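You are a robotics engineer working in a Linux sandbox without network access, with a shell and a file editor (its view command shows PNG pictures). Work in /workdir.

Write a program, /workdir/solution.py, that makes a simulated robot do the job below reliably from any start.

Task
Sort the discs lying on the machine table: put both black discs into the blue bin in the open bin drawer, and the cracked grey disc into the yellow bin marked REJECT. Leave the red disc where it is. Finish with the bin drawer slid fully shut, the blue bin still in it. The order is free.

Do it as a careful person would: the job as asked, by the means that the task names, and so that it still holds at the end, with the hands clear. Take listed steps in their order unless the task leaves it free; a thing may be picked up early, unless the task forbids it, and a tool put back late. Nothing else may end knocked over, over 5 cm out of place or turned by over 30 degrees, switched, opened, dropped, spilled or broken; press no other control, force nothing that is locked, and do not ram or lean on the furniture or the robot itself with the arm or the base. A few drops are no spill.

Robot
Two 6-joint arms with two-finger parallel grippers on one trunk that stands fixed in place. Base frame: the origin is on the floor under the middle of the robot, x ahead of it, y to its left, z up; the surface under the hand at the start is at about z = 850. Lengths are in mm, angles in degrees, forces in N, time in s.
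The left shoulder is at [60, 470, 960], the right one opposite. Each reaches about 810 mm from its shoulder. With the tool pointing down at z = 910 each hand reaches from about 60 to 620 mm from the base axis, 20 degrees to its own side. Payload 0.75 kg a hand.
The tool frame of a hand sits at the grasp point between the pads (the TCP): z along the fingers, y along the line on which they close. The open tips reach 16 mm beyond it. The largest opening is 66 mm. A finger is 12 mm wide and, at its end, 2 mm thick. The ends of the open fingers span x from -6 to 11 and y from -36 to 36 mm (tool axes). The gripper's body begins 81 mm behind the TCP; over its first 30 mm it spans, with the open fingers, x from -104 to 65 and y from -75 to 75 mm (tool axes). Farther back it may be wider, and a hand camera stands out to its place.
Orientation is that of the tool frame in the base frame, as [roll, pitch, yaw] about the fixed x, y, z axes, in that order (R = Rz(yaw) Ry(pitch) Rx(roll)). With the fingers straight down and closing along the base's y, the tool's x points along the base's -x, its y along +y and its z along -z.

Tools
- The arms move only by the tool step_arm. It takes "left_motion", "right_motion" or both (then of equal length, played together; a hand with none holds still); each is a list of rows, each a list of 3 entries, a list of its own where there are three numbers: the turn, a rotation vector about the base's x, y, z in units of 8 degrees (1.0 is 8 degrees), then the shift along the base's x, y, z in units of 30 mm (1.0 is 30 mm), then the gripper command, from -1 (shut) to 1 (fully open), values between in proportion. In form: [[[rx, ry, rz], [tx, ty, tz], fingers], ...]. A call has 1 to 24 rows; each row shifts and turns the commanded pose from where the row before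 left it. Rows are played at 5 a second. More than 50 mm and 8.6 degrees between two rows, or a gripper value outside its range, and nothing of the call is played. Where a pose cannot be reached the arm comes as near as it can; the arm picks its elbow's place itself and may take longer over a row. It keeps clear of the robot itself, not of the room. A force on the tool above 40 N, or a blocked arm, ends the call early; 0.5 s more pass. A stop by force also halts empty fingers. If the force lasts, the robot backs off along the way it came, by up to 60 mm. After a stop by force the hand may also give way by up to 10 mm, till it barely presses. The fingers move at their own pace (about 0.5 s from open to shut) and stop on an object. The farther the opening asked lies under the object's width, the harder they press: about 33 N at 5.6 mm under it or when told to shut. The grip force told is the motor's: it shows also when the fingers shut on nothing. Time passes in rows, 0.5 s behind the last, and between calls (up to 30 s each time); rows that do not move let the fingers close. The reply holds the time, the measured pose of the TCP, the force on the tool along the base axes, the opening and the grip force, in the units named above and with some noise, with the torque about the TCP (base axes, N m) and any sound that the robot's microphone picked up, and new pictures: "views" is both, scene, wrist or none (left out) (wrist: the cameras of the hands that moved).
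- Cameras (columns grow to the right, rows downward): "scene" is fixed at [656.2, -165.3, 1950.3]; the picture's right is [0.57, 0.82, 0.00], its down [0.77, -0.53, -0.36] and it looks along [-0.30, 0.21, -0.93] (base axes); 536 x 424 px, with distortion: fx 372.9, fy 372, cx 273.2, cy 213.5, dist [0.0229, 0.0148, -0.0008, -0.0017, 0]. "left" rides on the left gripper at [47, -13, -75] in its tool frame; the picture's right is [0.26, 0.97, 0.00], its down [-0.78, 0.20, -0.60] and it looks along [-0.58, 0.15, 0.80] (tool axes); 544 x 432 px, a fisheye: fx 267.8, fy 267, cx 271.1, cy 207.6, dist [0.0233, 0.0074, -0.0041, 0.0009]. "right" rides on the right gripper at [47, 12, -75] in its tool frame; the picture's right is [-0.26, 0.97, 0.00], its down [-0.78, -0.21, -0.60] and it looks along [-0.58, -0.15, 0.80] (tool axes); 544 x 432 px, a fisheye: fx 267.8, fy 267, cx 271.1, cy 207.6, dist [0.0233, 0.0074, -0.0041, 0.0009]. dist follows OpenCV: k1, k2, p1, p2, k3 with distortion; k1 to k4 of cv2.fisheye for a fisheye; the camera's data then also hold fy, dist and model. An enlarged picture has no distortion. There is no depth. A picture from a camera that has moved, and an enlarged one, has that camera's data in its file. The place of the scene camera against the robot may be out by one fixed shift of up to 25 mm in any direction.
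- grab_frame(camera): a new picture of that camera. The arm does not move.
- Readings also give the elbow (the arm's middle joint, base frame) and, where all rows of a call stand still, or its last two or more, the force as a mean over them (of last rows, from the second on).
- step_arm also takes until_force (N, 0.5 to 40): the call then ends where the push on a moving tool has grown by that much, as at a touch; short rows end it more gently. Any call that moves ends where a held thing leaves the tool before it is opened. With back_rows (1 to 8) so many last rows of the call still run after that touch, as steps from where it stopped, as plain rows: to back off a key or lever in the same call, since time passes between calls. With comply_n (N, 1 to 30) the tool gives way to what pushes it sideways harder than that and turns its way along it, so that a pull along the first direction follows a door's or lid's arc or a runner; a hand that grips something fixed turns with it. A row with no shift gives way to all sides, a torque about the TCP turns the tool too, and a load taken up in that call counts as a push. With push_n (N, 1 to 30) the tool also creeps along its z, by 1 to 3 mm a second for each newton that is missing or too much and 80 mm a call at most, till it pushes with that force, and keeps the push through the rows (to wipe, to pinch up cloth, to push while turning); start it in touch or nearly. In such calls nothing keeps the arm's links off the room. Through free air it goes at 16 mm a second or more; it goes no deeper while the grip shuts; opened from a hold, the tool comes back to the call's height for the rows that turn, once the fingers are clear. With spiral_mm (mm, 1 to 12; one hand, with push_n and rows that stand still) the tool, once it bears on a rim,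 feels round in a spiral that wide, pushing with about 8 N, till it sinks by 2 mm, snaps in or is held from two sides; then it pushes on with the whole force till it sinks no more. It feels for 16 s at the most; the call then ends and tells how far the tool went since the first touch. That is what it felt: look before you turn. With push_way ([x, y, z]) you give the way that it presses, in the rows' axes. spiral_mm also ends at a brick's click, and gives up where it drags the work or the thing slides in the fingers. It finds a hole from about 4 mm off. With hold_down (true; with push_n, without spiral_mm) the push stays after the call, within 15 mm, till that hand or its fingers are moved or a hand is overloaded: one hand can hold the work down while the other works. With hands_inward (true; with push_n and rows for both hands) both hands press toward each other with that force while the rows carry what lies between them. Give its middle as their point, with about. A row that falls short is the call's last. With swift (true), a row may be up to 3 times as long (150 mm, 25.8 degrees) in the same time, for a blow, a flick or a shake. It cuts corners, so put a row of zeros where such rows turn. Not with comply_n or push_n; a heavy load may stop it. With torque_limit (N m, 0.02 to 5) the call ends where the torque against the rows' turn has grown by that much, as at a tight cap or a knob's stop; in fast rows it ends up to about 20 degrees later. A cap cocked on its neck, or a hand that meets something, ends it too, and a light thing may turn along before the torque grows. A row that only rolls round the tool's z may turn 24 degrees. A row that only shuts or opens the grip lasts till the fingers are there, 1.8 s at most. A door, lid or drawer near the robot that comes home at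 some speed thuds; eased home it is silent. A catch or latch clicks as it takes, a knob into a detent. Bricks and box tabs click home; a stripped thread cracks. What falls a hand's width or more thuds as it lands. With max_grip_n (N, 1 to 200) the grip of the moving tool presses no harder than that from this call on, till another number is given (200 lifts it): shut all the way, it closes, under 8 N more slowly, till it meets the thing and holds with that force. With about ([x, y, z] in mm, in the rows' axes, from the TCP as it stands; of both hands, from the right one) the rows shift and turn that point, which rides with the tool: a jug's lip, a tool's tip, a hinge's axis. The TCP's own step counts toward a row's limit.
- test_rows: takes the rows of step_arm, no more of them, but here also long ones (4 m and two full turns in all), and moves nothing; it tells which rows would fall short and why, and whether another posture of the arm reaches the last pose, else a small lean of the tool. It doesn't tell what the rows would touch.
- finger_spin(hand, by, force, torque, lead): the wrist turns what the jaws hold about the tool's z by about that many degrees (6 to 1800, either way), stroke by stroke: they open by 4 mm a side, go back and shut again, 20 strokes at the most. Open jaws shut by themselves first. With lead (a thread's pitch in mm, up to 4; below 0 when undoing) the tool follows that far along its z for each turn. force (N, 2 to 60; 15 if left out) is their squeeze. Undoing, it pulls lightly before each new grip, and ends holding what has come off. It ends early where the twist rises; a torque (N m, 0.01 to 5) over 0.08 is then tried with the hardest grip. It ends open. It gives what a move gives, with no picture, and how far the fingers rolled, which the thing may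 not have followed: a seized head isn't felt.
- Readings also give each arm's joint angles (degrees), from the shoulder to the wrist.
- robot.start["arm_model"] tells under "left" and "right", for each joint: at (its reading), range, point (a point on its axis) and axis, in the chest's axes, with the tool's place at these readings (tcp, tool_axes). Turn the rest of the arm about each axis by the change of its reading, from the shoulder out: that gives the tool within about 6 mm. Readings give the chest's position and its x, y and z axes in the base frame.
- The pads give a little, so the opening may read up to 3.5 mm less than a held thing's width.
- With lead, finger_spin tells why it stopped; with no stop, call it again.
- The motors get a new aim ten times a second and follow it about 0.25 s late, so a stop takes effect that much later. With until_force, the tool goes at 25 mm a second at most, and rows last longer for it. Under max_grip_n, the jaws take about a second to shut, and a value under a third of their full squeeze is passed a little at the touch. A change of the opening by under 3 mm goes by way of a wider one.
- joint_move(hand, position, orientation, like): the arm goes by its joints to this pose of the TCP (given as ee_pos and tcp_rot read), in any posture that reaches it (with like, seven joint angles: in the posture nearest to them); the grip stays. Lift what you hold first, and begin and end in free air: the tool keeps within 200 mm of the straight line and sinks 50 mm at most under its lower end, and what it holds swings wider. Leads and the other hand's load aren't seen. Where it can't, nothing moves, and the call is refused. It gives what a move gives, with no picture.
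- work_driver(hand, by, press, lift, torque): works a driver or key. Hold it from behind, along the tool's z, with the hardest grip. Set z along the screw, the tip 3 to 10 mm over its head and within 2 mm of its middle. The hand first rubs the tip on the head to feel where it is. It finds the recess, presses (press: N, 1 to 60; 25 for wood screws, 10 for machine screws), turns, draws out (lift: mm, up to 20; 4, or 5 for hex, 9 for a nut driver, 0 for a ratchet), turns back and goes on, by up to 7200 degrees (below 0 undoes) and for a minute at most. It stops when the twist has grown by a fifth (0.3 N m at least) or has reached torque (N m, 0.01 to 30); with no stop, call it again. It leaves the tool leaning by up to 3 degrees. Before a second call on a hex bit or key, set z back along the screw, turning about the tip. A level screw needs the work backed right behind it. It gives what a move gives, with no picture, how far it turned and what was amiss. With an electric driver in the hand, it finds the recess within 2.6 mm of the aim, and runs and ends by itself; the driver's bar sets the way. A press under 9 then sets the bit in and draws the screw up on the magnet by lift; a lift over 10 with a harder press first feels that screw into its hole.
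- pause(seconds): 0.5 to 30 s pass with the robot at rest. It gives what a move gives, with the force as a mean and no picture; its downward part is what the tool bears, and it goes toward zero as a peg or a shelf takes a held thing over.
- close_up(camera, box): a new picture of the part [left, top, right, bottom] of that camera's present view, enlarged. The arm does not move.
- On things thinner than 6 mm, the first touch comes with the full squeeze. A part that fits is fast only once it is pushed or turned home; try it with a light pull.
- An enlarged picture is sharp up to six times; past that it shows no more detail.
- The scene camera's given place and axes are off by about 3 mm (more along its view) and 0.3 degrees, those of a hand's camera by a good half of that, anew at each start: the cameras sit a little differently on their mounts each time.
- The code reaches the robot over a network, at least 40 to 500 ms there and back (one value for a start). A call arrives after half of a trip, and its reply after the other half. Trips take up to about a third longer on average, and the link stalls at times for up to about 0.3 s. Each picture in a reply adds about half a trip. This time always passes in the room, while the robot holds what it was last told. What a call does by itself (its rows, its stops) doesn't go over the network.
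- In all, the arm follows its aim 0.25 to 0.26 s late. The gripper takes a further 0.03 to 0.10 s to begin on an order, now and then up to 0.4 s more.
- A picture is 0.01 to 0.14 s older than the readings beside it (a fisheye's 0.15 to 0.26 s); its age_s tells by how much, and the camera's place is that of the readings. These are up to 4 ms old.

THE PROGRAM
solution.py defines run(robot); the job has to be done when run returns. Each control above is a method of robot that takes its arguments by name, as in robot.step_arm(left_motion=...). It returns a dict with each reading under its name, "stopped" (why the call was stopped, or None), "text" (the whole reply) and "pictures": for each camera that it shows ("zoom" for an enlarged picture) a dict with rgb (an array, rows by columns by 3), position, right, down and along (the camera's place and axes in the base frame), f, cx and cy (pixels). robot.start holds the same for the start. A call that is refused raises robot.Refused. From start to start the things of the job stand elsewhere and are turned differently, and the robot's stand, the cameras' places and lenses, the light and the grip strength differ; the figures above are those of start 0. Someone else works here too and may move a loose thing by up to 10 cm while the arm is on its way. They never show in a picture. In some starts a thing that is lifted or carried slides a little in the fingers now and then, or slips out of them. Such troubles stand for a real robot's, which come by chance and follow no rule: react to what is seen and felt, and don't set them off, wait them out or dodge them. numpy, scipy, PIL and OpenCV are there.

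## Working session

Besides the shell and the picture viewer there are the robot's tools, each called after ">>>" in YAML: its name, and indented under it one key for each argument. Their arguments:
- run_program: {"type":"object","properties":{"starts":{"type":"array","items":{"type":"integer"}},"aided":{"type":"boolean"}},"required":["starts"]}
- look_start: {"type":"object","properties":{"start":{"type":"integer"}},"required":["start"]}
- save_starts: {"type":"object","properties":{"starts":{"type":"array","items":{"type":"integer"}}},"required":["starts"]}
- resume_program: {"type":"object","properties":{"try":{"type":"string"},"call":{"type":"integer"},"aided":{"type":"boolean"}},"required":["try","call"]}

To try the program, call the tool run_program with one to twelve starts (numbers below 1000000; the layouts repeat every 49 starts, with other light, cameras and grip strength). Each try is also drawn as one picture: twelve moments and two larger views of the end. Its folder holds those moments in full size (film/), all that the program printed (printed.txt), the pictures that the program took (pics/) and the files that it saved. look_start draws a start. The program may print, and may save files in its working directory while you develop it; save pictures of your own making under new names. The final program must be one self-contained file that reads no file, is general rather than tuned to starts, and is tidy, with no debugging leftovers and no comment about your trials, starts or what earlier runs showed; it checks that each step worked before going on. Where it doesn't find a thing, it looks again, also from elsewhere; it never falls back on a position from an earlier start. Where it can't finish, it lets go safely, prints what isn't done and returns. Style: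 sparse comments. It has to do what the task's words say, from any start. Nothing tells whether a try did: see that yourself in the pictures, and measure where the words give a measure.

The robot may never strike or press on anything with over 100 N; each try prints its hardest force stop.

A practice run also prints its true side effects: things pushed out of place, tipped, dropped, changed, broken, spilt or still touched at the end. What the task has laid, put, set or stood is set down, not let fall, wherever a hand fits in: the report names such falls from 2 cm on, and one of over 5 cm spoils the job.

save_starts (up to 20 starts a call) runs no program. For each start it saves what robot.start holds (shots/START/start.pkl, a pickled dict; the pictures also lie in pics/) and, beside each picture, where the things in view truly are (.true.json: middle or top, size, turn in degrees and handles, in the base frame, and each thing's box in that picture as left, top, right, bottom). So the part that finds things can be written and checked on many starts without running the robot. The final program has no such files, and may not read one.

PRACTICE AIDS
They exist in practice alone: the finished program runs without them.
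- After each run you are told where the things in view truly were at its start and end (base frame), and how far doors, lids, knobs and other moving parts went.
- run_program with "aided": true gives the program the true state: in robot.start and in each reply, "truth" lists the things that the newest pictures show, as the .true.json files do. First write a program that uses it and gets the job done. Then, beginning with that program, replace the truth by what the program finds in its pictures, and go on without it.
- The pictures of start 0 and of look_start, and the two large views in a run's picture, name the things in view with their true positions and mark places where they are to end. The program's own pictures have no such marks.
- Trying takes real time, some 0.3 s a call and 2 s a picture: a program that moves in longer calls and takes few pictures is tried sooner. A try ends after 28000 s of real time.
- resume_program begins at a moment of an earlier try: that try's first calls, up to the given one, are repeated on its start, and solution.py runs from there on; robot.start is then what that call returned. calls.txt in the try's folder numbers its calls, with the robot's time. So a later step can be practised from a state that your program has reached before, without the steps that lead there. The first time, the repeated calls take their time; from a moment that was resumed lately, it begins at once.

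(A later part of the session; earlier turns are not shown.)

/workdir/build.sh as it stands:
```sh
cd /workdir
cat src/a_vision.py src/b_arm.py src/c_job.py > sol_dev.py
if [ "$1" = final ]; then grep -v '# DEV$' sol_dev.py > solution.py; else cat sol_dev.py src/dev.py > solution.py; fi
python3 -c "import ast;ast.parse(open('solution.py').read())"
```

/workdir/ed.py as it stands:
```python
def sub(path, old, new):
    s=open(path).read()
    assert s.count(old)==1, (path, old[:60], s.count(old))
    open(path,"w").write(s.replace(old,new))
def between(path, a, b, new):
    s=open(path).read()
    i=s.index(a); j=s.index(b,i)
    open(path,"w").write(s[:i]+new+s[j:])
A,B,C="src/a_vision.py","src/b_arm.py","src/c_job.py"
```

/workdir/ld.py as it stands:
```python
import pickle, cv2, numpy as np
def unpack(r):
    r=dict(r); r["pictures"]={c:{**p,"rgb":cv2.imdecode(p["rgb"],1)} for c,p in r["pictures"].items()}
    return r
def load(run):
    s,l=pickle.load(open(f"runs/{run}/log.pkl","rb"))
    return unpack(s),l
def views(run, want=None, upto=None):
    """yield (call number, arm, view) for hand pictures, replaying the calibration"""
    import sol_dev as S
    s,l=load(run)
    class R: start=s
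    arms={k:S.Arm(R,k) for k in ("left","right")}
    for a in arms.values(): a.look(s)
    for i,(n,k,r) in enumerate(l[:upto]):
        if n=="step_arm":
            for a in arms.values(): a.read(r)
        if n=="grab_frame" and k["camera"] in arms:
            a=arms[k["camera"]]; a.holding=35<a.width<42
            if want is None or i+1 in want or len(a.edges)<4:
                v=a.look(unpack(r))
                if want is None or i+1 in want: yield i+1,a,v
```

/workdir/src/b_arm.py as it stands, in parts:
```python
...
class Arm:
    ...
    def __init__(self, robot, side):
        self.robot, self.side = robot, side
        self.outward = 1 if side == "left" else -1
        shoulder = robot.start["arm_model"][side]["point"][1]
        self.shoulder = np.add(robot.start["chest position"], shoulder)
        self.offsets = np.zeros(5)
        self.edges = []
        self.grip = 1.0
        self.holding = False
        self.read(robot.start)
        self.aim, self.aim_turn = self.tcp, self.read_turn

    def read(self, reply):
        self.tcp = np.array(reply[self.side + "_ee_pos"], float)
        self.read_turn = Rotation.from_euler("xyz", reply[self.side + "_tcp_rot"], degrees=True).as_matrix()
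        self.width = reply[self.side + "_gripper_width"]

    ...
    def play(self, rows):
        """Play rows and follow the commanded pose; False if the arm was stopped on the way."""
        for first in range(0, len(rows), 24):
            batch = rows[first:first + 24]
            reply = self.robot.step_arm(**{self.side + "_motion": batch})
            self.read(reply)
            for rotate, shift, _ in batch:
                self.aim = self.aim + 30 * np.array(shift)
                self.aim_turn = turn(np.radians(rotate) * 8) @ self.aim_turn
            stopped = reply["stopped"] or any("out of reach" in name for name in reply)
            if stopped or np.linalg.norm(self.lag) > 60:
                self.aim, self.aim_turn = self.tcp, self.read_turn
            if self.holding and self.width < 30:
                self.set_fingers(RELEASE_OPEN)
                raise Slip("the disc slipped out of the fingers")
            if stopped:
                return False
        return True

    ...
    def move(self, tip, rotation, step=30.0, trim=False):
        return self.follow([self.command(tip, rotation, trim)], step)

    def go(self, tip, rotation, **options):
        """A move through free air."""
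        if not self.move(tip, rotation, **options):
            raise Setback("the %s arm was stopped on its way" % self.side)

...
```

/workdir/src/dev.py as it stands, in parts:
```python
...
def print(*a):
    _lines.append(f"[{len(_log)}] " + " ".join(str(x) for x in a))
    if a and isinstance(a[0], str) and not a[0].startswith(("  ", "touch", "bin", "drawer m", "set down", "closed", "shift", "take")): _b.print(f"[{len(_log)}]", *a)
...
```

```bash
cd /workdir && head -c 28000 src/c_job.py
```

```text
# ---------------------------------------------------------------- the job

WORK_LOW, WORK_HIGH = np.array([170.0, -660.0]), np.array([800.0, 680.0])
TRAVEL_Z, CARRY_Z = 985.0, TABLE + 24.0
SAG = 33.0
DRAWER_TRAVEL = 170.0
DISC_COUNT = {"black": 2, "grey": 1}


@dataclass
class Approach:
    """The way into a bin: wait at the gate, step over the wall, end in the bin's mouth, let go at the tip."""
    rotation: np.ndarray
    gate: np.ndarray
    commands: list
    tip: np.ndarray


class Job:
    def __init__(self, robot):
        self.robot = robot
        self.left, self.right = Arm(robot, "left"), Arm(robot, "right")
        self.arms = (self.left, self.right)
        self.scene_shift = np.zeros(3)
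        self.scene = None
        self.bins = {}
        self.outlines = {}
        self.handle = None
        self.open_handle = None
        self.discs = []
        self.to_sort = dict(DISC_COUNT)
        self.failed_grasps = []
        self.vain_searches = 0
        self.pushes = 0

    # ---- looking

    def scene_view(self, reply):
        view = View(next(iter(reply["pictures"].values())))
        view.position = view.position + self.scene_shift
        return view

    def grab_scene(self):
        self.scene = self.scene_view(self.robot.grab_frame(camera="scene"))

    def close_up(self, low, high, heights):
        """An enlarged scene picture of a block of the room, or the whole picture if it is out of view."""
        corners = self.scene.pixels(list(itertools.product((low[0], high[0]), (low[1], high[1]), heights)))
        first = np.clip(corners.min(0), 0, self.scene.size - 1)
        last = np.clip(corners.max(0), 0, self.scene.size - 1)
        if (last - first).min() < 25:
            return self.scene
        return self.scene_view(self.robot.close_up(camera="scene", box=[int(v) for v in (*first, *last)]))

    def see_bin(self, colour):
        """A bin's pose from the scene camera, or None if it is not clearly seen."""
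        blob = bin_blob(self.scene, colour, WORK_LOW, WORK_HIGH + 200)
        if blob is None:
            return None
        self.outlines[colour] = blob
        middle = self.scene.at_height(np.argwhere(blob).mean(0)[::-1], TABLE + 50)
        view = self.close_up(middle - 115, middle + 115, (TABLE, TABLE + 90))
        found = fit_bin(view, colour, middle[:2] - 80, middle[:2] + 80)
        if found is None or found.match < 0.75:
            return None
        self.outlines[colour] = blob | self.scene.cover(found.place(BIN_CORNERS))
        return found

    def check_bins(self):
        """Notice a bin that has been moved: its colour shows where it did not before."""
        self.grab_scene()
        for colour, outline in self.outlines.items():
            blob = bin_blob(self.scene, colour, WORK_LOW, WORK_HIGH + 200)
            print("  moved", colour, None if blob is None else round((blob & ~grow(outline, 1)).sum() / outline.sum(), 3))  # DEV
            if blob is not None and (blob & ~grow(outline, 1)).sum() > 0.04 * outline.sum():
                self.bins[colour] = self.see_bin(colour) or self.bins[colour]
                raise Setback("the %s bin has been moved" % colour)

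    def in_drawer(self, point):
        x, y = point[:2] - self.handle[:2]
        return HANDLE_TO_FRONT < x < 235 and abs(y) < 205

    def settle(self, disc, view):
        """Put a disc on whatever it lies on; None if that is a bin or outside the work area."""
        if any(bin_.holds(view.along_sight(disc.top, bin_.foot[2] + BIN_FLOOR + DISC_HEIGHT))
               for bin_ in self.bins.values()):
            return None
        top = view.along_sight(disc.top, DRAWER_FLOOR + DISC_HEIGHT)
        if self.in_drawer(top):
            return replace(disc, top=top)
        return disc if disc.top[0] < self.handle[0] + 150 else None

    def loose_discs(self, views, low=WORK_LOW, high=WORK_HIGH):
        found = (self.settle(d, views[0]) for d in find_discs(views, low, high, TABLE + DISC_HEIGHT) if d.kind)
        return [d for d in found if d is not None and d.score > 0.55]

    def survey(self):
        """With both arms out of the way, find the drawer, the bins and the loose discs."""
        for arm in self.arms:
            self.park(arm)
        self.grab_scene()
        cuts = np.linspace(-560, 560, 4)
        views = [self.close_up((220, y0 - 25), (660, y1 + 25), (TABLE,)) for y0, y1 in zip(cuts, cuts[1:])]
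        views.append(self.scene)
        self.handle = find_handle(views, (350, -300), (850, 600))
        self.bins = {colour: found for colour in BIN_HSV if (found := self.see_bin(colour))}
        self.discs = []
        if self.handle is None or len(self.bins) < 2:
            self.search()
        self.discs = self.loose_discs(views)
        print("  survey", self.handle, self.bins, self.discs)  # DEV

    def lookouts(self):
        """Hand pictures that together cover the table."""
        for arm in self.arms:
            for x, y in ((300, 480), (420, 330), (520, 280), (380, 150), (280, 20)):
                self.travel(arm, np.array([x, arm.outward * y, 1040.0]), leaning(0.0, 0.25, -0.5 * arm.outward))
                yield arm.look()
            self.park(arm)

    def search(self):
        """Look with the hands for whatever the scene camera does not show."""
        views = list(self.lookouts())
        for view in views:
            if self.handle is None:
                self.handle = find_handle([view], view.position - 300, view.position + 300)
        for colour in set(BIN_HSV) - set(self.bins):
            found = [fit_bin(view, colour, WORK_LOW, WORK_HIGH + 200) for view in views]
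            found = [trace_bin(view, colour, bin_) for view, bin_ in zip(views, found) if bin_]
            if any(bin_.match > 0.6 for bin_ in found):
                self.bins[colour] = max(found, key=lambda bin_: bin_.match)
        if self.handle is None or len(self.bins) < 2:
            raise Setback("the drawer or a bin was not found")
        for view in views:
            self.discs += [d for d in self.loose_discs([view], view.position - 260, view.position + 260)
                           if all(apart(d.top, e.top) > 30 for e in self.discs)]

    def calibrate(self):
        """Learn each hand's lean, and the scene camera's shift from discs that the hands see too."""
        seen = []
        for arm in self.arms:
            if not arm.edges:
                arm.look(self.robot.start)
            for x, y, yaw in ((330, 230, -0.3), (400, 330, 0.3)):
                self.travel(arm, np.array([x, arm.outward * y, 1070.0]), leaning(arm.outward * yaw, 0.15, 0.0))
                seen.append(arm.look())
            self.park(arm)
        self.survey()
        pairs = [(far.top, near.top) for view in seen
                 for near in self.loose_discs([view], view.position - 280, view.position + 280)
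                 for far in self.discs if far.kind == near.kind and apart(far.top, near.top) < 45]
        if pairs:
            far, near = np.array(pairs).transpose(1, 0, 2)
            slant = (far - self.scene.position)[:, :2] / (self.scene.position[2] - TABLE)
            self.scene_shift = least_squares(
                lambda s: np.append((far - near)[:, :2] + s[:2] + s[2] * slant, s[2] / 4),
                np.append(np.median(near - far, 0)[:2], 0), loss="soft_l1", f_scale=4).x
        print("shift", len(pairs), self.scene_shift, [np.degrees(a.offsets).round(1) for a in self.arms])  # DEV
        return True

    # ---- moving about

    def obstacles(self, discs=()):
        boxes = drawer_parts(self.handle) + [wall for bin_ in self.bins.values() for wall in bin_walls(bin_)]
        return boxes + [Box(d.foot, yaw, (-19, -8, 0), (19, 8, DISC_HEIGHT))
                        for d in discs for yaw in np.radians([0, 45, 90, 135])]

    def rise(self, arm, z=TRAVEL_Z):
        """Draw the hand back along its fingers up to height z."""
        tip, rotation = arm.tip, arm.rotation
        goal = arm.within_reach(tip + rotation[:, 2] * (z - tip[2]) / min(rotation[2, 2], -0.8), rotation)
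        for trim in (False, True):
            if arm.tip[2] < z - 15:
                arm.go(goal, rotation, step=20, trim=trim)

    def travel(self, arm, tip, rotation):
        """Go up, across above everything on the table, and down along the fingers."""
        self.rise(arm)
        above = tip + rotation[:, 2] * max(0, TRAVEL_Z - tip[2]) / min(rotation[2, 2], -0.8)
        arm.go(arm.within_reach(above, rotation), rotation)
        if tip[2] < TRAVEL_Z:
            arm.go(arm.within_reach(tip, rotation), rotation, step=20)

    def low_route(self, arm, tip, rotation):
        """Poses that lead to tip just above the table, round whatever stands on it, or None."""
        start = np.append(arm.tip[:2], CARRY_Z)
        points, rotations = map(np.array, zip((start, arm.rotation), *arm.path(start, arm.rotation, tip, rotation, 25)))
        hands = LOADED_HAND[::2] @ rotations.transpose(0, 2, 1) - 12 * UP
        bow = np.sin(np.linspace(0, np.pi, len(points)))[:, None] * unit(np.cross(UP, tip - start + 1e-3))
        boxes = self.obstacles()
        best = (np.inf, None)
        for width in sorted(range(-200, 201, 25), key=abs):
            tips = points + width * bow
            if abs(width) > best[0] or any(arm.stretch(p, r) > REACH or apart(p, arm.shoulder) < 170 or p[0] < WORK_LOW[0]
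                                           for p, r in zip(tips[1:-1], rotations[1:-1])):
                continue
            room = clearance(tips[:, None] + hands, boxes)
            crowding = sum(max(0, 55 - min(apart(p, d.top) for p in tips)) for d in self.discs)
            cost = abs(width) + 3 * np.maximum(0, 25 - room).sum() + 2 * crowding
            if room.min() > min(12, room[0] - 1, room[-1] - 1) and room.min() > 0 and cost < best[0]:
                best = (cost, list(zip(tips[1:], rotations[1:])))
        return best[1]

    def carry(self, arm, tip, rotation):
        """Take the held disc to a pose above the table, keeping it low so that a slip does no harm."""
        self.check_bins()
        route = self.low_route(arm, tip, rotation)
        print("  route", route and len(route), arm.tip, tip)  # DEV
        if route is None:
            self.travel(arm, tip + 30 * UP, rotation)
            return arm.go(tip, rotation, step=10, trim=True)
        lifted = np.append(arm.tip[:2], CARRY_Z), arm.rotation
        for _ in range(3):
            if arm.tip[2] < CARRY_Z - 10:
                arm.go(*lifted, step=12, trim=True)
        size = max(3, int(np.ceil(len(route) / 3)))
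        for first in range(0, len(route), size):
            print("  carry", arm.tip, arm.lag)  # DEV
            if not arm.follow([arm.command(*pose, trim=True) for pose in route[first:first + size]], step=40):
                raise Setback("the %s arm was stopped on its way" % arm.side)
            self.check_bins()
        print("  carry", arm.tip, arm.lag)  # DEV

    def park(self, arm):
        bearing = arm.outward * np.radians(60)
        tip = arm.shoulder + spin(bearing) @ [250, 0, 130]
        if np.linalg.norm(arm.tip - tip) > 40:
            self.travel(arm, tip, leaning(bearing))

    # ---- picking

    def failures_at(self, point):
        return [rotation for place, rotation in self.failed_grasps if apart(place, point) < 25]

    def plan_grasp(self, arm, foot, others):
        """The roomiest way to set the finger ends level on either side of a disc: (cost, rotation, opening)."""
        bearing = arm.bearing(foot)
        options = []
        for twist, lean in itertools.product(np.radians(range(-150, 151, 15)), (0, 7, 14, 20, -10, 30, 40)):
            yaw = bearing + twist
            rotation = leaning(yaw, np.radians(lean), yaw)
            if max(arm.stretch(foot + h * UP, rotation) for h in (0, 30)) < EASY_REACH:
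                awkward = 0.3 * abs(lean) + 0.8 * max(0, lean - 20) + 1.2 * abs(wrap(yaw - bearing / 2))
                tried = sum(np.linalg.norm(turn_vector(rotation @ r.T)) < 0.5 for r in self.failures_at(foot))
                options.append((awkward + 12 * tried, rotation))
        if not options or apart(foot, arm.shoulder) < 170:
            return None
        rotations = np.array([rotation for _, rotation in options])
        plans = []
        for opening, price in ((64.0, 0.0), (52.0, 4.0)):
            room = clearance(foot + hand_points(opening) @ rotations.transpose(0, 2, 1), self.obstacles(others))
            plans += [(awkward + price + 2 * max(0, 16 - gap), rotation, opening)
                      for (awkward, rotation), gap in zip(options, room) if gap > 1]
        return min(plans, key=lambda plan: plan[0], default=None)

    def spot_disc(self, arm, disc, radius):
        """Find a disc again from the hand; its shadow changes colours, so only red rules one out."""
        view = arm.look()
        found = [refine_disc(view, replace(d, kind=disc.kind))
                 for d in find_discs([view], disc.top - radius - 30, disc.top + radius + 30, disc.top[2])
                 if d.kind != "red" and apart(d.top, disc.top) < radius]
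        print("  spot", found)  # DEV
        if not any(d.score > 0.35 for d in found):
            raise Setback("the %s disc is not seen where it was" % disc.kind)
        return max(found, key=lambda d: d.score)

    def press_down(self, arm, surface):
        """Lower the hand in small steps until it rests lightly on a surface near the given height."""
        stalled = 0
        for _ in range(16):
            z = arm.tip[2]
            if not arm.nudge([0, 0, -2.5]):
                return
            stalled = stalled + 1 if z - arm.tip[2] < 0.7 else 0
            if stalled >= (3 if arm.tip[2] < surface + 10 else 7):
                arm.nudge([0, 0, 4.0])
                return
        raise Setback("the hand did not meet the surface")

    def pick(self, arm, disc, rotation, opening):
        # A leaning finger meets the table with one corner; that corner should be beside the disc's middle.
        lean, along = rotation[2, 0], rotation[:, 2]
        ends = 5 * abs(lean) * UP + np.clip(12 * lean, -2.5, 2.5) * rotation[:, 0]
        self.rise(arm)
        arm.grip = 2 * opening / FULL_OPEN - 1
        self.travel(arm, disc.foot + ends - 95 * along, rotation)
        self.check_bins()
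        disc = self.spot_disc(arm, disc, 25)
        for _ in range(3):
            arm.go(disc.foot + ends - 52 * along, rotation, step=15, trim=True)
            arm.go(disc.foot + ends - 28 * along, rotation, step=10, trim=True)
            disc = self.spot_disc(arm, disc, 20)
            arm.go(disc.foot + ends - 15 * along, rotation, step=5, trim=True)
            arm.move(disc.foot + ends + 6 * UP, rotation, step=3, trim=True)
            self.press_down(arm, disc.foot[2] + ends[2])
            disc = self.spot_disc(arm, disc, 20)
            miss = (arm.tip - disc.foot - ends) @ rotation
            print("touch miss", miss.round(1), "tilt", np.degrees(turn_vector(rotation.T @ arm.rotation)).round(1), "foot", disc.foot.round(1), "lag", arm.lag.round(1))  # DEV
            if abs(miss[0]) < 4.5 and abs(miss[1]) < opening / 2 - DISC_RADIUS and miss[2] > -11:
                break
            arm.go(arm.within_reach(disc.foot + ends - 110 * along, rotation), rotation, step=15)
        else:
            raise Setback("the fingers did not come down beside the disc")
        arm.set_fingers(0)
        print("closed", arm.width)  # DEV
        if not 34 < arm.width < 43:
            raise Setback("the fingers did not close on the disc")
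        arm.holding = True

    # ---- placing

    def plan_set_down(self, arm, bin_, pile):
        """The lowest roomy pose for letting go in a bin: (cost, tip, rotation), or None."""
        boxes = bin_walls(bin_) + [box for box in self.obstacles() if not bin_.holds(box.origin)]
        grounds = [(np.maximum(relief(boxes, bin_, margin), BIN_FLOOR + pile + 1), price)
                   for margin, price in ((1, 22), (3, 11), (5, 5), (8, 2), (11, 0))]
        spots = np.array(list(itertools.product(range(-36, 34, 3), range(-12, 13, 4))))
        bearing = arm.bearing(bin_.foot)
        best = (np.inf, None, None)
        for lean, yaw, side in itertools.product(range(0, 43, 3), range(0, 360, 15), (0, -20, 20)):
            rotation = leaning(bin_.yaw + np.radians(yaw), np.radians(lean), bearing + np.radians(side))
            if (side and not lean) or arm.stretch(bin_.foot, rotation) > REACH + 30:
                continue
            twist = abs(arm.twist(bin_.foot, rotation)[0])
            if twist > np.radians(150) or 0.15 * lean + twist > best[0]:
                continue
            local = LOADED_HAND @ rotation.T @ spin(bin_.yaw)
            cells = spots[:, None] + np.round(local[:, :2]).astype(int) + RELIEF_SPAN
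            for ground, price in grounds:
                heights = (ground[cells[..., 0], cells[..., 1]] - local[:, 2]).max(1)
                tips = bin_.place(np.column_stack([spots, heights]))
                stretch = np.maximum(*(arm.stretch(tips - d * rotation[:, 2], rotation) for d in (0, 50)))
                cost = (np.interp(heights, [0, 20, 38, 68], [0, 10, 28, 100], right=np.inf)
                        + np.interp(stretch, [EASY_REACH, REACH], [0, 3], right=np.inf)
                        + 0.15 * lean + twist + 0.05 * np.abs(spots).sum(1))
                if cost.min() >= best[0]:
                    break
                if cost.min() + price < best[0]:
                    best = (cost.min() + price, tips[cost.argmin()], rotation)
        return best if np.isfinite(best[0]) else None

    def spot_bin(self, arm, colour):
        """Place a bin from the hand above it; False if it had to be found anew, and only roughly."""
        view, known = arm.look(), self.bins[colour]
        found = max((trace_bin(view, colour, Bin(known.foot, known.yaw + flip)) for flip in (0, np.pi)),
                    key=lambda bin_: bin_.match + 0.1 * np.cos(bin_.yaw - known.yaw))
        print("bin", colour, found, "was", known)  # DEV
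        if found.match > 0.7:
            self.bins[colour] = found
            return True
        self.grab_scene()
        self.bins[colour] = (self.see_bin(colour)
                             or fit_bin(view, colour, known.foot[:2] - 170, known.foot[:2] + 170) or known)
        return False

    def lower_into(self, arm, tip, rotation):
        """Go down along the fingers in stages; True if the hand gets close to the tip."""
        for height in (100, 75, 52, 34, 20, 9, 0):
            goal = arm.within_reach(tip - height * rotation[:, 2], rotation)
            if height and goal[2] > arm.tip[2] - 5:
                continue
            free = arm.move(goal, rotation, step=10 if height > 50 else 5, trim=True)
            print("  lower", height, ((arm.tip - goal) @ rotation).round(1), np.degrees(turn_vector(rotation.T @ arm.rotation)).round(1), arm.lag.round(1))  # DEV
            if not free or (height < 25 and (goal - arm.tip) @ rotation[:, 2] > 11):
                break
        return arm.tip[2] - tip[2] < 12 and apart(arm.tip, tip) < 15

    def plan_step_over(self, arm, mouth, rotation, source):
        """The shortest step from the open table over the walls into a bin: (gate, upper corners), or None."""
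        hand, boxes, along = LOADED_HAND[::2] @ rotation.T, self.obstacles(), rotation[:, 2]
        best = (np.inf, None)
        for direction in np.radians(range(0, 360, 20)):
            gates = np.append(mouth[:2], CARRY_Z) + np.arange(80, 290, 10)[:, None] * spin(direction)[:, 0]
            gates = gates[(gates[:, 0] > WORK_LOW[0]) & (gates[:, 0] < self.handle[0] + 10)
                          & (arm.stretch(gates + 60 * UP, rotation) < REACH)]
            gate = next((g for g in gates if clearance(g + hand - 12 * UP, boxes) > 20), None)
            if gate is None or apart(gate, arm.shoulder) < 200 or abs(arm.twist(gate, rotation)[0]) > np.radians(160):
                continue
            for z in np.arange(mouth[2] + 10, TRAVEL_Z, 6):
                corners = np.array([np.append(gate[:2], z), mouth + along * (z - mouth[2]) / along[2]])
                cost = 2 * z + apart(*corners) - 70 * unit(gate - mouth) @ unit(source - mouth)
                if cost < best[0] and clearance(np.linspace(*corners, 12)[:, None] + hand, boxes).min() > 8:
                    best = (cost, (gate, corners + SAG * np.array([UP, along / along[2]])))
        return best[1]

    def find_approach(self, arm, kind, source):
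        """With the hand still empty, place the disc's bin and try the way into it; None if there is none."""
        colour = BIN_FOR[kind]
        pile = DISC_HEIGHT * (DISC_COUNT[kind] - self.to_sort[kind])
        arm.grip = 2 * RELEASE_OPEN / FULL_OPEN - 1
        plan = self.plan_set_down(arm, self.bins[colour], pile)
        for _ in range(5):
            if plan is None:
                break
            _, hover, hover_rotation = plan
            self.travel(arm, hover - 130 * hover_rotation[:, 2], hover_rotation)
            sure = self.spot_bin(arm, colour)
            plan = self.plan_set_down(arm, self.bins[colour], pile)
            if not sure or plan is None:
                continue
            _, tip, rotation = plan
            print("set down", plan[0], (plan[1] - self.bins[colour].foot) @ spin(self.bins[colour].yaw), plan[2][:, 2], plan[2][:, 0])  # DEV
            mouth = tip + rotation[:, 2] * max(12, self.bins[colour].foot[2] + 40 - tip[2]) / rotation[2, 2]
            step_over = self.plan_step_over(arm, mouth, rotation, source)
            if step_over is None:
                break
            if apart(hover, tip) > 35 or np.linalg.norm(turn_vector(rotation @ hover_rotation.T)) > 0.4:
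                self.travel(arm, tip - 130 * rotation[:, 2], rotation)
            if self.lower_into(arm, mouth, rotation):
                gate, corners = step_over
                print("  step over", gate, corners.tolist(), mouth)  # DEV
                over = [arm.command(arm.within_reach(corner, rotation), rotation) for corner in corners]
                down = [arm.command(mouth - height * rotation[:, 2], rotation, trim=True) for height in (12, 0)]
                return Approach(rotation, gate, over + down, tip)
        return None

    def put_in_bin(self, arm, kind, approach):
        """Set the held disc down in its bin and see that it lies there."""
        colour, rotation = BIN_FOR[kind], approach.rotation
        bin_ = self.bins[colour]
        self.carry(arm, approach.gate, rotation)
        try:
            free = arm.follow(approach.commands, step=42)
            print("  stepped", free, (arm.tip - approach.tip) @ rotation, arm.tip[2] - self.bins[colour].foot[2], np.degrees(turn_vector(rotation.T @ arm.rotation)), arm.lag)  # DEV
            lowered = bin_.holds(arm.tip) and self.lower_into(arm, approach.tip, rotation)
            if not (lowered or (bin_.holds(arm.tip) and arm.tip[2] < bin_.foot[2] + 42)):
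                raise Setback("the hand did not get down into the %s bin" % colour)
            arm.set_fingers(RELEASE_OPEN)
        except Slip:
            if not bin_.holds(arm.tip):
                raise
            print("The %s disc slipped out of the fingers at the %s bin." % (kind, colour))
        self.to_sort[kind] -= 1
        if arm.tip[2] < approach.tip[2] + 35:
            arm.move(approach.tip - 50 * rotation[:, 2], rotation, step=8)
        self.rise(arm, TRAVEL_Z + 15)
        covered = floor_covered(arm.look(), colour, bin_)
        print("  covered", covered)  # DEV
        if covered < 300:
            self.to_sort[kind] += 1
            raise Setback("the %s disc is not seen in the %s bin" % (kind, colour))

    def free_spot(self, arm):
        """A clear place on the table for a disc, within easy reach of the other arm too."""
        spots = np.array([[x, y, TABLE] for x in self.handle[0] - np.arange(70, 215, 15) for y in range(-150, 151, 15)])
        room = clearance(spots[:, None] + 30 * UP * np.array([[0], [1]]), self.obstacles(self.discs))
        cost = [max(apart(s, a.shoulder) for a in self.arms) + 4 * max(0, 85 - r) for s, r in zip(spots, room)]
        for spot in spots[np.argsort(cost)[:30]]:
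            plan = self.plan_grasp(arm, spot, self.discs)
            if plan:
                return spot, plan[1]
        raise Setback("there is no free place on the table")

    def put_on_table(self, arm, spot, rotation):
        self.carry(arm, np.append(spot[:2], CARRY_Z), rotation)
        for height in (18, 9):
            arm.move(spot + height * UP, rotation, step=5, trim=True)
        self.press_down(arm, TABLE + 5)
        arm.set_fingers(56)
        self.rise(arm)

    # ---- sorting

    def take_stock(self):
        """Tell discs of a middling shade apart by elimination, and count in any that lie about after all."""
        plain = sorted((d for d in self.discs if d.kind != "red"), key=lambda d: d.shade)
        expected = ["black"] * self.to_sort["black"] + ["grey"] * self.to_sort["grey"]
        if len(plain) == len(expected):
            for disc, kind in zip(plain, expected):
                if 0.36 < disc.shade < 0.6:
                    disc.kind = kind
        for kind, count in DISC_COUNT.items():
            seen = sum(d.kind == kind and d.score > 0.7 for d in plain)
            self.to_sort[kind] = max(self.to_sort[kind], min(count, seen))

    def wanted(self):
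        return [disc for kind, count in self.to_sort.items()
                for disc in [d for d in self.discs if d.kind == kind and len(self.failures_at(d.top)) < 5][:count]]

    def choose(self):
        """The cheapest move: (arm, disc, grasp, whether that arm reaches the disc's bin), or None."""
        choices = []
        for arm in self.arms:
            set_down = {kind: self.plan_set_down(arm, self.bins[BIN_FOR[kind]], 0.0)
                        for kind in {d.kind for d in self.wanted()}}
            for disc in self.wanted():
                grasp = self.plan_grasp(arm, disc.foot, [d for d in self.discs if d is not disc])
                if grasp:
                    direct = set_down[disc.kind]
                    cost = grasp[0] + (min(direct[0], 60) if direct else 65) + 10 * len(self.failures_at(disc.top))
                    choices.append((cost, (arm, disc, grasp[1:], direct is not None)))
        print("  choices", [(round(c), a.side, d.kind, d.top[:2], g[0][:, 2], g[1], e) for c, (a, d, g, e) in choices])  # DEV
        return min(choices, key=lambda choice: choice[0])[1] if choices else None

    def sort_next(self):
        """Take one disc to its bin, or to where the other arm can take it over; True once none is left."""
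        self.survey()
        self.take_stock()
        if not any(self.to_sort.values()):
            return True
        if not self.wanted():
            self.search()
        choice = self.choose()
        if choice is None:
            self.vain_searches += 1
            return self.vain_searches >= 2
        arm, disc, (rotation, opening), direct = choice
        print("take", arm.side, disc.kind, disc.top[:2], "direct" if direct else "relay")  # DEV
        self.discs = [d for d in self.discs if d is not disc]
        self.failed_grasps.append((disc.top, rotation))
        approach = self.find_approach(arm, disc.kind, disc.foot) if direct else None
        relay = None if approach else self.free_spot(arm)
        self.pick(arm, disc, rotation, opening)
        self.failed_grasps.pop()
        if approach:
            self.put_in_bin(arm, disc.kind, approach)
        else:
            self.put_on_table(arm, *relay)
        return False

    # ---- the drawer

    def push_drawer(self, arm):
        """Push on the drawer's front, beside its handle, until it is hard against its stop."""
        def pose(tip):
            lean = np.interp(apart(tip, arm.shoulder), [500, 760], np.radians([22, 52]))
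            return tip, l
```

```bash
cd /workdir && tail -c +28001 src/c_job.py; cat src/dev.py
```

```text
eaning(arm.bearing(tip), lean, arm.bearing(tip))

        x, y, z = self.handle + [HANDLE_TO_FRONT - 4, 115, 2]
        home = self.open_handle[0] + HANDLE_TO_FRONT - 4 + DRAWER_TRAVEL
        arm.grip = -1.0
        self.travel(arm, *pose(np.array([x - 65, y, z + 25])))
        arm.go(*pose(np.array([x - 40, y, z])), step=10, trim=True)
        stalled = 0
        while arm.tip[0] < home + 40:
            before = arm.tip[0]
            step = np.clip(home - 16 - before, 2.0, 24.0)
            free = arm.move(*pose(np.array([before + step, y, z])), step=8, trim=True)
            print("  push", (arm.tip - [home, y, z]).round(1), arm.lag.round(1), free)  # DEV
            stalled = stalled + step if arm.tip[0] - before < 0.3 * step else 0
            if not free or stalled >= (4 if before > home - 10 else 10) + 4 * self.pushes:
                break
        self.pushes += 1
        arm.move(*pose(arm.tip + [-45, 0, 15]), step=10)
        self.rise(arm)

    def shut_drawer(self):
        """Push the drawer home; True once it is seen to stand there."""
        self.survey()
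        if self.open_handle is None:
            self.open_handle = self.handle
        print("drawer moved", self.handle - self.open_handle)  # DEV
        if self.handle[0] - self.open_handle[0] > DRAWER_TRAVEL - 4:
            return True
        self.push_drawer(self.left)
        return False

    # ---- keeping on

    def recover(self):
        """Set down whatever is still held and bring the hands up."""
        for arm in self.arms:
            try:
                if arm.holding:
                    self.put_on_table(arm, *self.free_spot(arm))
                if arm.tip[2] < TABLE + 25 and arm.width < 44:
                    arm.set_fingers(RELEASE_OPEN + 4)
                self.rise(arm)
            except (Setback, self.robot.Refused) as setback:
                print("While backing off: %s" % setback)

    def persist(self, step, tries):
        for _ in range(tries):
            try:
                if step():
                    return True
            except (Setback, self.robot.Refused) as setback:
                print("Looking again: %s" % setback)
                self.recover()
        return False


def run(robot):
    job = Job(robot)
    job.persist(job.calibrate, 3)
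    job.persist(job.sort_next, 18)
    shut = job.persist(job.shut_drawer, 5)
    undone = ["%d %s disc(s) not in the %s bin" % (count, kind, BIN_FOR[kind])
              for kind, count in job.to_sort.items() if count]
    if not shut:
        undone.append("the drawer is not seen fully shut")
    elif not job.in_drawer(job.bins["blue"].foot):
        undone.append("the blue bin is not in the drawer")
    print("Not done: " + "; ".join(undone) if undone else "Done: the discs are sorted and the drawer is shut.")


import pickle as _pk, builtins as _b, time as _t, traceback as _tb
_run = run
Bin.__repr__ = lambda b: f"Bin({b.foot.round(1)} {np.degrees(b.yaw):.1f} m{b.match:.2f})"
Disc.__repr__ = lambda d: f"{d.kind}({d.top.round(0)} {d.score:.2f} s{d.shade:.2f})"
_lines = []
def print(*a):
    _lines.append(f"[{len(_log)}] " + " ".join(str(x) for x in a))
    if a and isinstance(a[0], str) and not a[0].startswith(("  ", "touch", "bin", "drawer m", "set down", "closed", "shift", "take")): _b.print(f"[{len(_log)}]", *a)
_log = []
class _Rec:
    def __init__(s, r): s.r = r; s.start = r.start; s.Refused = r.Refused
    def __getattr__(s, n):
        def f(**k):
            rep = getattr(s.r, n)(**k)
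            keep = dict(rep)
            _log.append((n, k, keep))
            if rep.get("stopped"): print("STOP", rep["stopped"][:150])
            for q in rep:
                if "out of reach" in q: print("SHORT", str(rep[q])[:150])
            return rep
        return f
def run(robot):
    np.set_printoptions(precision=2, suppress=True, linewidth=200)
    _log.clear(); _lines.clear()
    try: _run(_Rec(robot))
    except Exception: print("CRASH " + _tb.format_exc()); raise
    finally:
        def pack(r):
            r = dict(r); r["pictures"] = {c: {**p, "rgb": cv2.imencode(".png", p["rgb"])[1]} for c, p in (r.get("pictures") or {}).items()}
            return r
        _pk.dump((pack(robot.start), [(n, k, pack(r)) for n, k, r in _log]), open("log.pkl", "wb"))
        open("dev.txt", "w").write("\n".join(_lines) + "\n")
```

```bash
cd /workdir && ls runs | tail -30; cat sh.py; grep -n -E "STOP|SHORT|Look" runs/013*24*/dev.txt
```

```text
009_start30
009_start33
009_start6
009_start7
009_start8
010_start1
011_start1
011_start30
011_start4
011_start5
012_start10
012_start13
012_start14
012_start15
012_start16
012_start18
012_start19
012_start20
012_start21
012_start9
013_start21
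013_start23
013_start24
013_start25
013_start27
013_start28
013_start29
013_start31
013_start32
013_start34
import sys
from ld import *
s,l=load(sys.argv[1])
for rg in sys.argv[2:]:
    a,b=map(int,rg.split("-"))
    for i in range(a-1,b):
        n,k,r=l[i]
        if n!="step_arm": print(i+1,n,k.get("camera")); continue
        side="left" if "left_motion" in k else "right"
        M=k[side+"_motion"]; m=np.array([x[1] for x in M]).sum(0)*30
        print(i+1,r["clock"],side[0],len(M),m.round(1),r[side+"_ee_pos"],r[side+"_tcp_rot"],r[side+"_ft_force"],r[side+"_gripper_width"],r[side+"_finger_force"],(r["stopped"] or "")[:20],[ (q,r[q]) for q in r if "sound" in q or "hear" in q])
    print()
15:[41] STOP stopped in row 2 (right hand): the force on the tool passed its limit at 40 N (the readings are from after the stop); the commanded pose is now the me
16:[41] Looking again: the right arm was stopped on its way
103:[177] SHORT row 9 (row 9: the arm is stretched; short by 6.0 mm and 1.0 degrees)
104:[177] Looking again: the right arm was stopped on its way
162:[274] STOP stopped in row 1 (left hand): the force on the tool passed its limit at 40 N (the readings are from after the stop); the commanded pose is now the mea
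```

```bash
cd /workdir && grep -h -E "STOP|SHORT" runs/01[0-3]*/dev.txt | sed 's/^\[[0-9]*\] //' | sed 's/[0-9.]\+/N/g' | sort | uniq -c | sort -rn | head -20
```

```text
     16 STOP stopped in row N (left hand): the force on the tool passed its limit at N N (the readings are from after the stop); the commanded pose is now the mea
      3 STOP stopped in row N (right hand): the force on the tool passed its limit at N N (the readings are from after the stop); the commanded pose is now the me
      2 SHORT row N (row N: the arm is stretched; short by N mm and N degrees)
```

```bash
cd /workdir && python3 sh.py 013_start24 36-46 172-180; python3 - <<'E'
from ld import *
s,l=load("013_start24")
for i in (40,176):
    n,k,r=l[i]
    print({q:v for q,v in r.items() if q not in("pictures","text")})
    print(r["text"][:1500])
E
sed -n 1,22p runs/013_start24/dev.txt | cut -c1-420; sed -n 96,110p runs/013_start24/dev.txt | cut -c1-420
```

```text
36 79.4 r 5 [ -1.3   0.8 -21.5] [363.8, -152.4, 918.7] [-178.5, -4.9, 143.7] [3.2, 3.3, 6.5] 45.0 0.0  []
37 80.7 r 3 [  0.4  -0.3 -12. ] [363.8, -152.4, 907.2] [-178.2, -5.0, 143.8] [3.6, 2.7, 6.0] 45.0 0.0  []
38 82.5 r 5 [-0.8 -0.4 96.3] [361.7, -154.6, 982.5] [-175.5, -5.4, 144.5] [0.3, -1.2, -9.8] 45.0 0.0  []
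39 83.4 r 1 [ 1.9  1.8 18.5] [363.6, -152.5, 999.8] [-178.0, -4.9, 144.8] [0.1, -0.9, -8.6] 45.0 0.1  []
40 86.5 r 10 [  3.6 126.  -18.5] [369.7, -27.6, 995.0] [-174.0, 1.9, 81.9] [0.6, 0.0, 1.6] 64.1 0.1  []
41 88.2 r 2 [  0.   0. -40.] [369.7, -25.7, 937.9] [-172.9, 3.7, 81.3] [-9.3, -12.6, -5.3] 64.1 0.0 stopped in row 2 (ri []
42 89.8 r 4 [-6.6 -9.3 63.1] [363.5, -34.2, 995.6] [-172.7, 4.2, 81.5] [-8.5, -12.8, -8.8] 64.1 0.1  []
43 95.3 r 24 [  25.  -551.7   68.1] [392.5, -586.4, 1070.9] [-178.7, -8.5, 103.8] [17.2, -6.2, 7.0] 64.1 0.0  []
44 98.7 r 13 [-203.4  -99.8   36.9] [188.9, -689.3, 1112.4] [174.8, -5.5, 116.3] [8.3, -12.1, 7.2] 64.1 0.0  []
45 grab_frame scene
46 close_up scene

172 327.6 r 5 [  0.2   0.1 -21.5] [357.8, -251.2, 942.4] [-179.5, -5.3, 146.1] [2.2, 2.6, 6.6] 45.1 0.0  []
173 329.2 r 4 [ -1.1   1.2 -15.6] [357.9, -251.2, 926.8] [-179.3, -5.2, 145.6] [2.1, 0.1, 7.3] 45.1 0.2  []
174 330.5 r 3 [ -1.2   1.2 -11. ] [356.0, -248.8, 913.9] [-178.7, -5.3, 145.6] [3.6, 1.6, 7.3] 45.1 0.1  []
175 331.7 r 2 [ 0.7 -1.2 -7.1] [355.7, -249.8, 907.6] [-179.1, -4.8, 145.6] [2.5, 2.8, 6.3] 45.1 0.0  []
176 333.7 r 6 [ -0.5   1.7 105.4] [355.0, -249.3, 993.8] [-177.5, -7.3, 146.6] [-0.8, 1.5, -8.5] 45.1 0.1  []
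177 336.5 r 9 [ 13.9 224.8   0. ] [371.9, -29.8, 1009.5] [177.1, -6.4, -159.7] [0.9, 0.2, 4.4] 63.8 0.0  []
178 342.1 r 24 [  27.5 -549.    60.9] [401.8, -578.1, 1058.8] [175.8, -5.7, 148.1] [16.9, -6.3, 5.5] 63.8 0.0  []
179 345.6 r 14 [-214.7 -107.7   35.5] [186.0, -689.6, 1100.7] [175.2, -3.9, 117.3] [8.0, -12.1, 6.7] 63.8 0.1  []
180 grab_frame scene

{'stopped': 'stopped in row 2 (right hand): the force on the tool passed its limit at 40 N (the readings are from after the stop); the commanded pose is now the measured one', 'clock': 88.2, 'left_ee_pos': [183.0, 687.4, 1103.3], 'left_tcp_rot': [178.6, 1.0, -118.6], 'left_ft_force': [0.7, 2.7, 4.8], 'left_moment': [-0.34, 0.14, -0.06], 'left_gripper_width': 65.9, 'left_finger_force': 0.0, 'left_joint angles': [-59.4, -20.7, 0.0, 102.8, -1.4, 97.0, 1.7], 'left_elbow': [33.9, 426.2, 1263.2], 'right_ee_pos': [369.7, -25.7, 937.9], 'right_tcp_rot': [-172.9, 3.7, 81.3], 'right_ft_force': [-9.3, -12.6, -5.3], 'right_moment': [0.3, -0.15, -0.01], 'right_gripper_width': 64.1, 'right_finger_force': 0.0, 'right_joint angles': [53.5, 48.8, 0.0, 36.7, 4.6, 100.9, 153.0], 'right_elbow': [218.0, -255.9, 1112.6], "right joints allow a turn about the tool's z of": [20.0, -320.0], 'chest position': [-0.3, -0.0, 959.9], 'chest axes': [[1.0, 0.0, 0.0], [0.0, 1.0, 0.0], [0.0, 0.0, 1.0]], 'stops so far': '1, the hardest at 40 N', 'stopped in row 2 (right hand)': 'the force on the tool passed its limit at 40 N (the readings are from after the stop); the commanded pose is now the measured one'}
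clock: 88.2
left_ee_pos: [183.0, 687.4, 1103.3]
left_tcp_rot: [178.6, 1.0, -118.6]
left_ft_force: [0.7, 2.7, 4.8]
left_moment: [-0.34, 0.14, -0.06]
left_gripper_width: 65.9
left_finger_force: 0.0
left_joint angles: [-59.4, -20.7, 0.0, 102.8, -1.4, 97.0, 1.7]
left_elbow: [33.9, 426.2, 1263.2]
right_ee_pos: [369.7, -25.7, 937.9]
right_tcp_rot: [-172.9, 3.7, 81.3]
right_ft_force: [-9.3, -12.6, -5.3]
right_moment: [0.3, -0.15, -0.01]
right_gripper_width: 64.1
right_finger_force: 0.0
right_joint angles: [53.5, 48.8, 0.0, 36.7, 4.6, 100.9, 153.0]
right_elbow: [218.0, -255.9, 1112.6]
right joints allow a turn about the tool's z of: [20.0, -320.0]
chest position: [-0.3, -0.0, 959.9]
chest axes: [[1.0, 0.0, 0.0], [0.0, 1.0, 0.0], [0.0, 0.0, 1.0]]
stops so far: 1, the hardest at 40 N
stopped in row 2 (right hand): the force on the tool passed its limit at 40 N (the readings are from after the stop); the commanded pose is now the measured one
{'stopped': None, 'clock': 336.5, 'left_ee_pos': [184.1, 688.0, 1101.8], 'left_tcp_rot': [178.2, 0.6, -118.9], 'left_ft_force': [1.5, 2.1, -0.9], 'left_moment': [0.0, -0.03, 0.02], 'left_gripper_width': 44.8, 'left_finger_force': 0.1, 'left_joint angles': [-59.0, -20.3, 0.0, 102.8, -1.8, 97.1, 1.8], 'left_elbow': [33.7, 426.8, 1261.0], 'right_ee_pos': [371.9, -29.8, 1009.5], 'right_tcp_rot': [177.1, -6.4, -159.7], 'right_ft_force': [0.9, 0.2, 4.4], 'right_moment': [-0.08, -0.06, -0.08], 'right_gripper_width': 63.8, 'right_finger_force': 0.0, 'right_joint angles': [52.5, 53.0, 0.0, 14.5, 6.6, 116.2, 35.0], 'right_elbow': [227.9, -251.8, 1094.3], 'right hand out of reach, approached as far as the arm can': 'row 9 (row 9: the arm is stretched; short by 6.0 mm and 1.0 degrees)', "right joints allow a turn about the tool's z of": [140.0, -210.0], 'chest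 position': [0.0, 0.1, 960.0], 'chest axes': [[1.0, 0.0, 0.0], [0.0, 1.0, 0.0], [0.0, 0.0, 1.0]], 'stops so far': '1, the hardest at 40 N'}
clock: 336.5
left_ee_pos: [184.1, 688.0, 1101.8]
left_tcp_rot: [178.2, 0.6, -118.9]
left_ft_force: [1.5, 2.1, -0.9]
left_moment: [0.0, -0.03, 0.02]
left_gripper_width: 44.8
left_finger_force: 0.1
left_joint angles: [-59.0, -20.3, 0.0, 102.8, -1.8, 97.1, 1.8]
left_elbow: [33.7, 426.8, 1261.0]
right_ee_pos: [371.9, -29.8, 1009.5]
right_tcp_rot: [177.1, -6.4, -159.7]
right_ft_force: [0.9, 0.2, 4.4]
right_moment: [-0.08, -0.06, -0.08]
right_gripper_width: 63.8
right_finger_force: 0.0
right_joint angles: [52.5, 53.0, 0.0, 14.5, 6.6, 116.2, 35.0]
right_elbow: [227.9, -251.8, 1094.3]
right hand out of reach, approached as far as the arm can: row 9 (row 9: the arm is stretched; short by 6.0 mm and 1.0 degrees)
right joints allow a turn about the tool's z of: [140.0, -210.0]
chest position: [0.0, 0.1, 960.0]
chest axes: [[1.0, 0.0, 0.0], [0.0, 1.0, 0.0], [0.0, 0.0, 1.0]]
stops so far: 1, the hardest at 40 N
[20]   survey [509. 194. 886.] {'blue': Bin([668.3 330.  862. ] -0.2 m0.87), 'yellow': Bin([ 377.1 -152.7  850. ] -120.2 m0.96)} [red([372. 482. 855.] 0.95 s0.83), black([283. 183. 855.] 0.92 s0.25), black([482. 380. 855.] 0.88 s0.28), grey([379. -30. 855.] 0.72 s0.59)]
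[20] shift 5 [-10.68   2.17  -6.87] [array([ 0. , -0.3, -1.7,  1.5,  1.4]), array([ 0.5, -0.2, -4.9, -2.7, -4. ])]
[26]   survey [498. 197. 886.] {'blue': Bin([656.6 331.7 862. ] -0.5 m0.87), 'yellow': Bin([ 366.9 -147.3  850. ] -119.7 m0.96)} [red([361. 483. 855.] 0.95 s0.83), black([273. 186. 855.] 0.91 s0.25), black([471. 382. 855.] 0.88 s0.28), grey([369. -25. 855.] 0.70 s0.60)]
[26]   choices [(9, 'left', 'black', array([273., 186.]), array([ 0.,  0., -1.]), 64.0, True), (10, 'left', 'black', array([471., 382.]), array([ 0.,  0., -1.]), 64.0, True), (39, 'left', 'grey', array([369., -25.]), array([ 0.  , -0.12, -0.99]), 64.0, True), (93, 'right', 'black', array([273., 186.]), array([ 0.48,  0.43, -0.77]), 64.0, False), (8, 'right', 'grey', array([369., -25.]), array([ 0.,  0., -1.]), 64.0, 
[26] take right grey [369. -25.] direct
[31] bin yellow Bin([ 366.2 -157.3  850.8] -119.7 m0.98) was Bin([ 366.9 -147.3  850. ] -119.7 m0.96)
[31] set down 5.664646384431608 [-3. -4.  4.] [ 0.  0. -1.] [-0.87  0.5   0.  ]
[32]   lower 75 [1.6 2.5 9.2] [0.9 0.5 0.3] [ 0.7 -0.6 12. ]
[33]   lower 52 [ 1.4 -1.1  3.3] [0.5 0.1 0. ] [ 2.4 -0.5 15.3]
[34]   lower 34 [-1.4  0.6 -4. ] [-0.9 -0.3  0.3] [ 1.1 -0.2 11.4]
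[35]   lower 20 [ -1.7   0.4 -10.5] [-1.4 -0.4  0.3] [-0.2  0.6  0.9]
[36]   lower 9 [ 0.4  0.2 -3. ] [-0.6 -0.2  0.6] [ 0.1  0.3 -2.1]
[37]   lower 0 [ 0.5  0.2 -0.5] [-0.3 -0.   0.4] [ 0.5 -0.  -2.5]
[37]   step over [419.18 -57.44 874.  ] [[419.18066794292446, -57.43866392849796, 939.75], [364.18066794292446, -152.7014583447862, 939.75]] [ 364.18 -152.7   890.75]
[41] STOP stopped in row 2 (right hand): the force on the tool passed its limit at 40 N (the readings are from after the stop); the commanded pose is now the me
[41] Looking again: the right arm was stopped on its way
[50]   survey [498. 197. 886.] {'blue': Bin([656.7 331.7 862. ] -0.5 m0.87), 'yellow': Bin([ 360.6 -246.2  850. ] -117.7 m0.95)} [red([361. 483. 855.] 0.95 s0.83), black([273. 186. 855.] 0.91 s0.25), black([471. 382. 855.] 0.87 s0.28), grey([369. -25. 855.] 0.85 s0.60)]
[50]   choices [(9, 'left', 'black', array([273., 186.]), array([ 0.,  0., -1.]), 64.0, True), (10, 'left', 'black', array([471., 382.]), array([ 0.,  0., -1.]), 64.0, True), (77, 'left', 'grey', array([369., -25.]), array([ 0.11, -0.06, -0.99]), 64.0, False), (93, 'right', 'black', array([273., 186.]), array([ 0.48,  0.43, -0.77]), 64.0, False), (16, 'right', 'grey', array([369., -25.]), array([ 0.,  0., -1.]), 64.0
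[50] take left black [273. 186.] direct
[54] bin blue Bin([662.4 336.  862. ] -0.5 m0.93) was Bin([656.7 331.7 862. ] -0.5 m0.87)
[54] set down 11.147269049961201 [ 6.   -0.   10.47] [ 0.25 -0.06 -0.97] [ 0.02  1.   -0.05]
[55]   lower 75 [-1.7  0.7 -6.2] [-0.4 -0.2  0.3] [ 2.  -3.9  2. ]
[170]   lower 75 [0.3 3.6 0. ] [-0.2  0.1  0.2] [ 0.6 -2.9 -7.9]
[171]   lower 52 [-0.1 -0.  -3.5] [-0.6 -0.5  0.2] [  0.7  -2.8 -11.3]
[172]   lower 34 [-1.6 -0.4 -1.7] [-0.4 -0.1  0.2] [ -0.4  -1.5 -13. ]
[173]   lower 20 [-1.7 -0.4 -0.1] [-0.3 -0.1  0.5] [ -1.7  -0.3 -13. ]
[174]   lower 9 [1.2 0.7 1.8] [0.2 0.1 0.3] [ -1.   -1.5 -11.1]
[175]   lower 0 [ 0.8 -0.2 -0.9] [-0.2 -0.3  0.2] [ -0.1  -1.7 -12. ]
[175]   step over [ 411.66 -154.71  874.  ] [[411.6560624303878, -154.70986018606123, 939.75], [356.6560624303878, -249.97265460234948, 939.75]] [ 356.66 -249.97  890.75]
[177] SHORT row 9 (row 9: the arm is stretched; short by 6.0 mm and 1.0 degrees)
[177] Looking again: the right arm was stopped on its way
[185]   survey [498. 197. 886.] {'blue': Bin([653.2 333.3 862. ] -0.3 m0.98), 'yellow': Bin([ 360.6 -246.2  850. ] -117.7 m0.95)} [red([361. 483. 855.] 0.95 s0.83), grey([369. -25. 855.] 0.85 s0.59)]
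[185]   choices [(87, 'left', 'grey', array([369., -25.]), array([ 0.11, -0.06, -0.99]), 64.0, False), (26, 'right', 'grey', array([369., -25.]), array([ 0.,  0., -1.]), 64.0, True)]
[185] take right grey [369. -25.] direct
[189] bin yellow Bin([ 358.8 -254.5  851.5] -118.2 m0.98) was Bin([ 360.6 -246.2  850. ] -117.7 m0.95)
[189] set down 5.466805238737324 [-3. -4.  4.] [ 0.  0. -1.] [-0.88  0.47  0.  ]
[190]   lower 75 [-0.7  5.1 -4.8] [-0.9 -0.3  0.2] [ 4.4 -1.1 -1.7]
```

```bash
cd /workdir && python3 - <<'E'
from ed import *
sub(B,'''        self.holding = False
        self.read(robot.start)''','''        self.holding = False
        self.blocked = False
        self.read(robot.start)''')
sub(B,'''            stopped = reply["stopped"] or any("out of reach" in name for name in reply)
''','''            self.blocked = bool(reply["stopped"])
            stopped = self.blocked or any("out of reach" in name for name in reply)
''')
sub(B,'''        """A move through free air."""
        if not self.move(tip, rotation, **options):
''','''        """A move through free air; it may end a little short at the limit of the arm's reach."""
        if not self.move(tip, rotation, **options) and (self.blocked or np.linalg.norm(self.tip - tip) > 30):
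''')
E
bash build.sh
```

```text
(no output)
```

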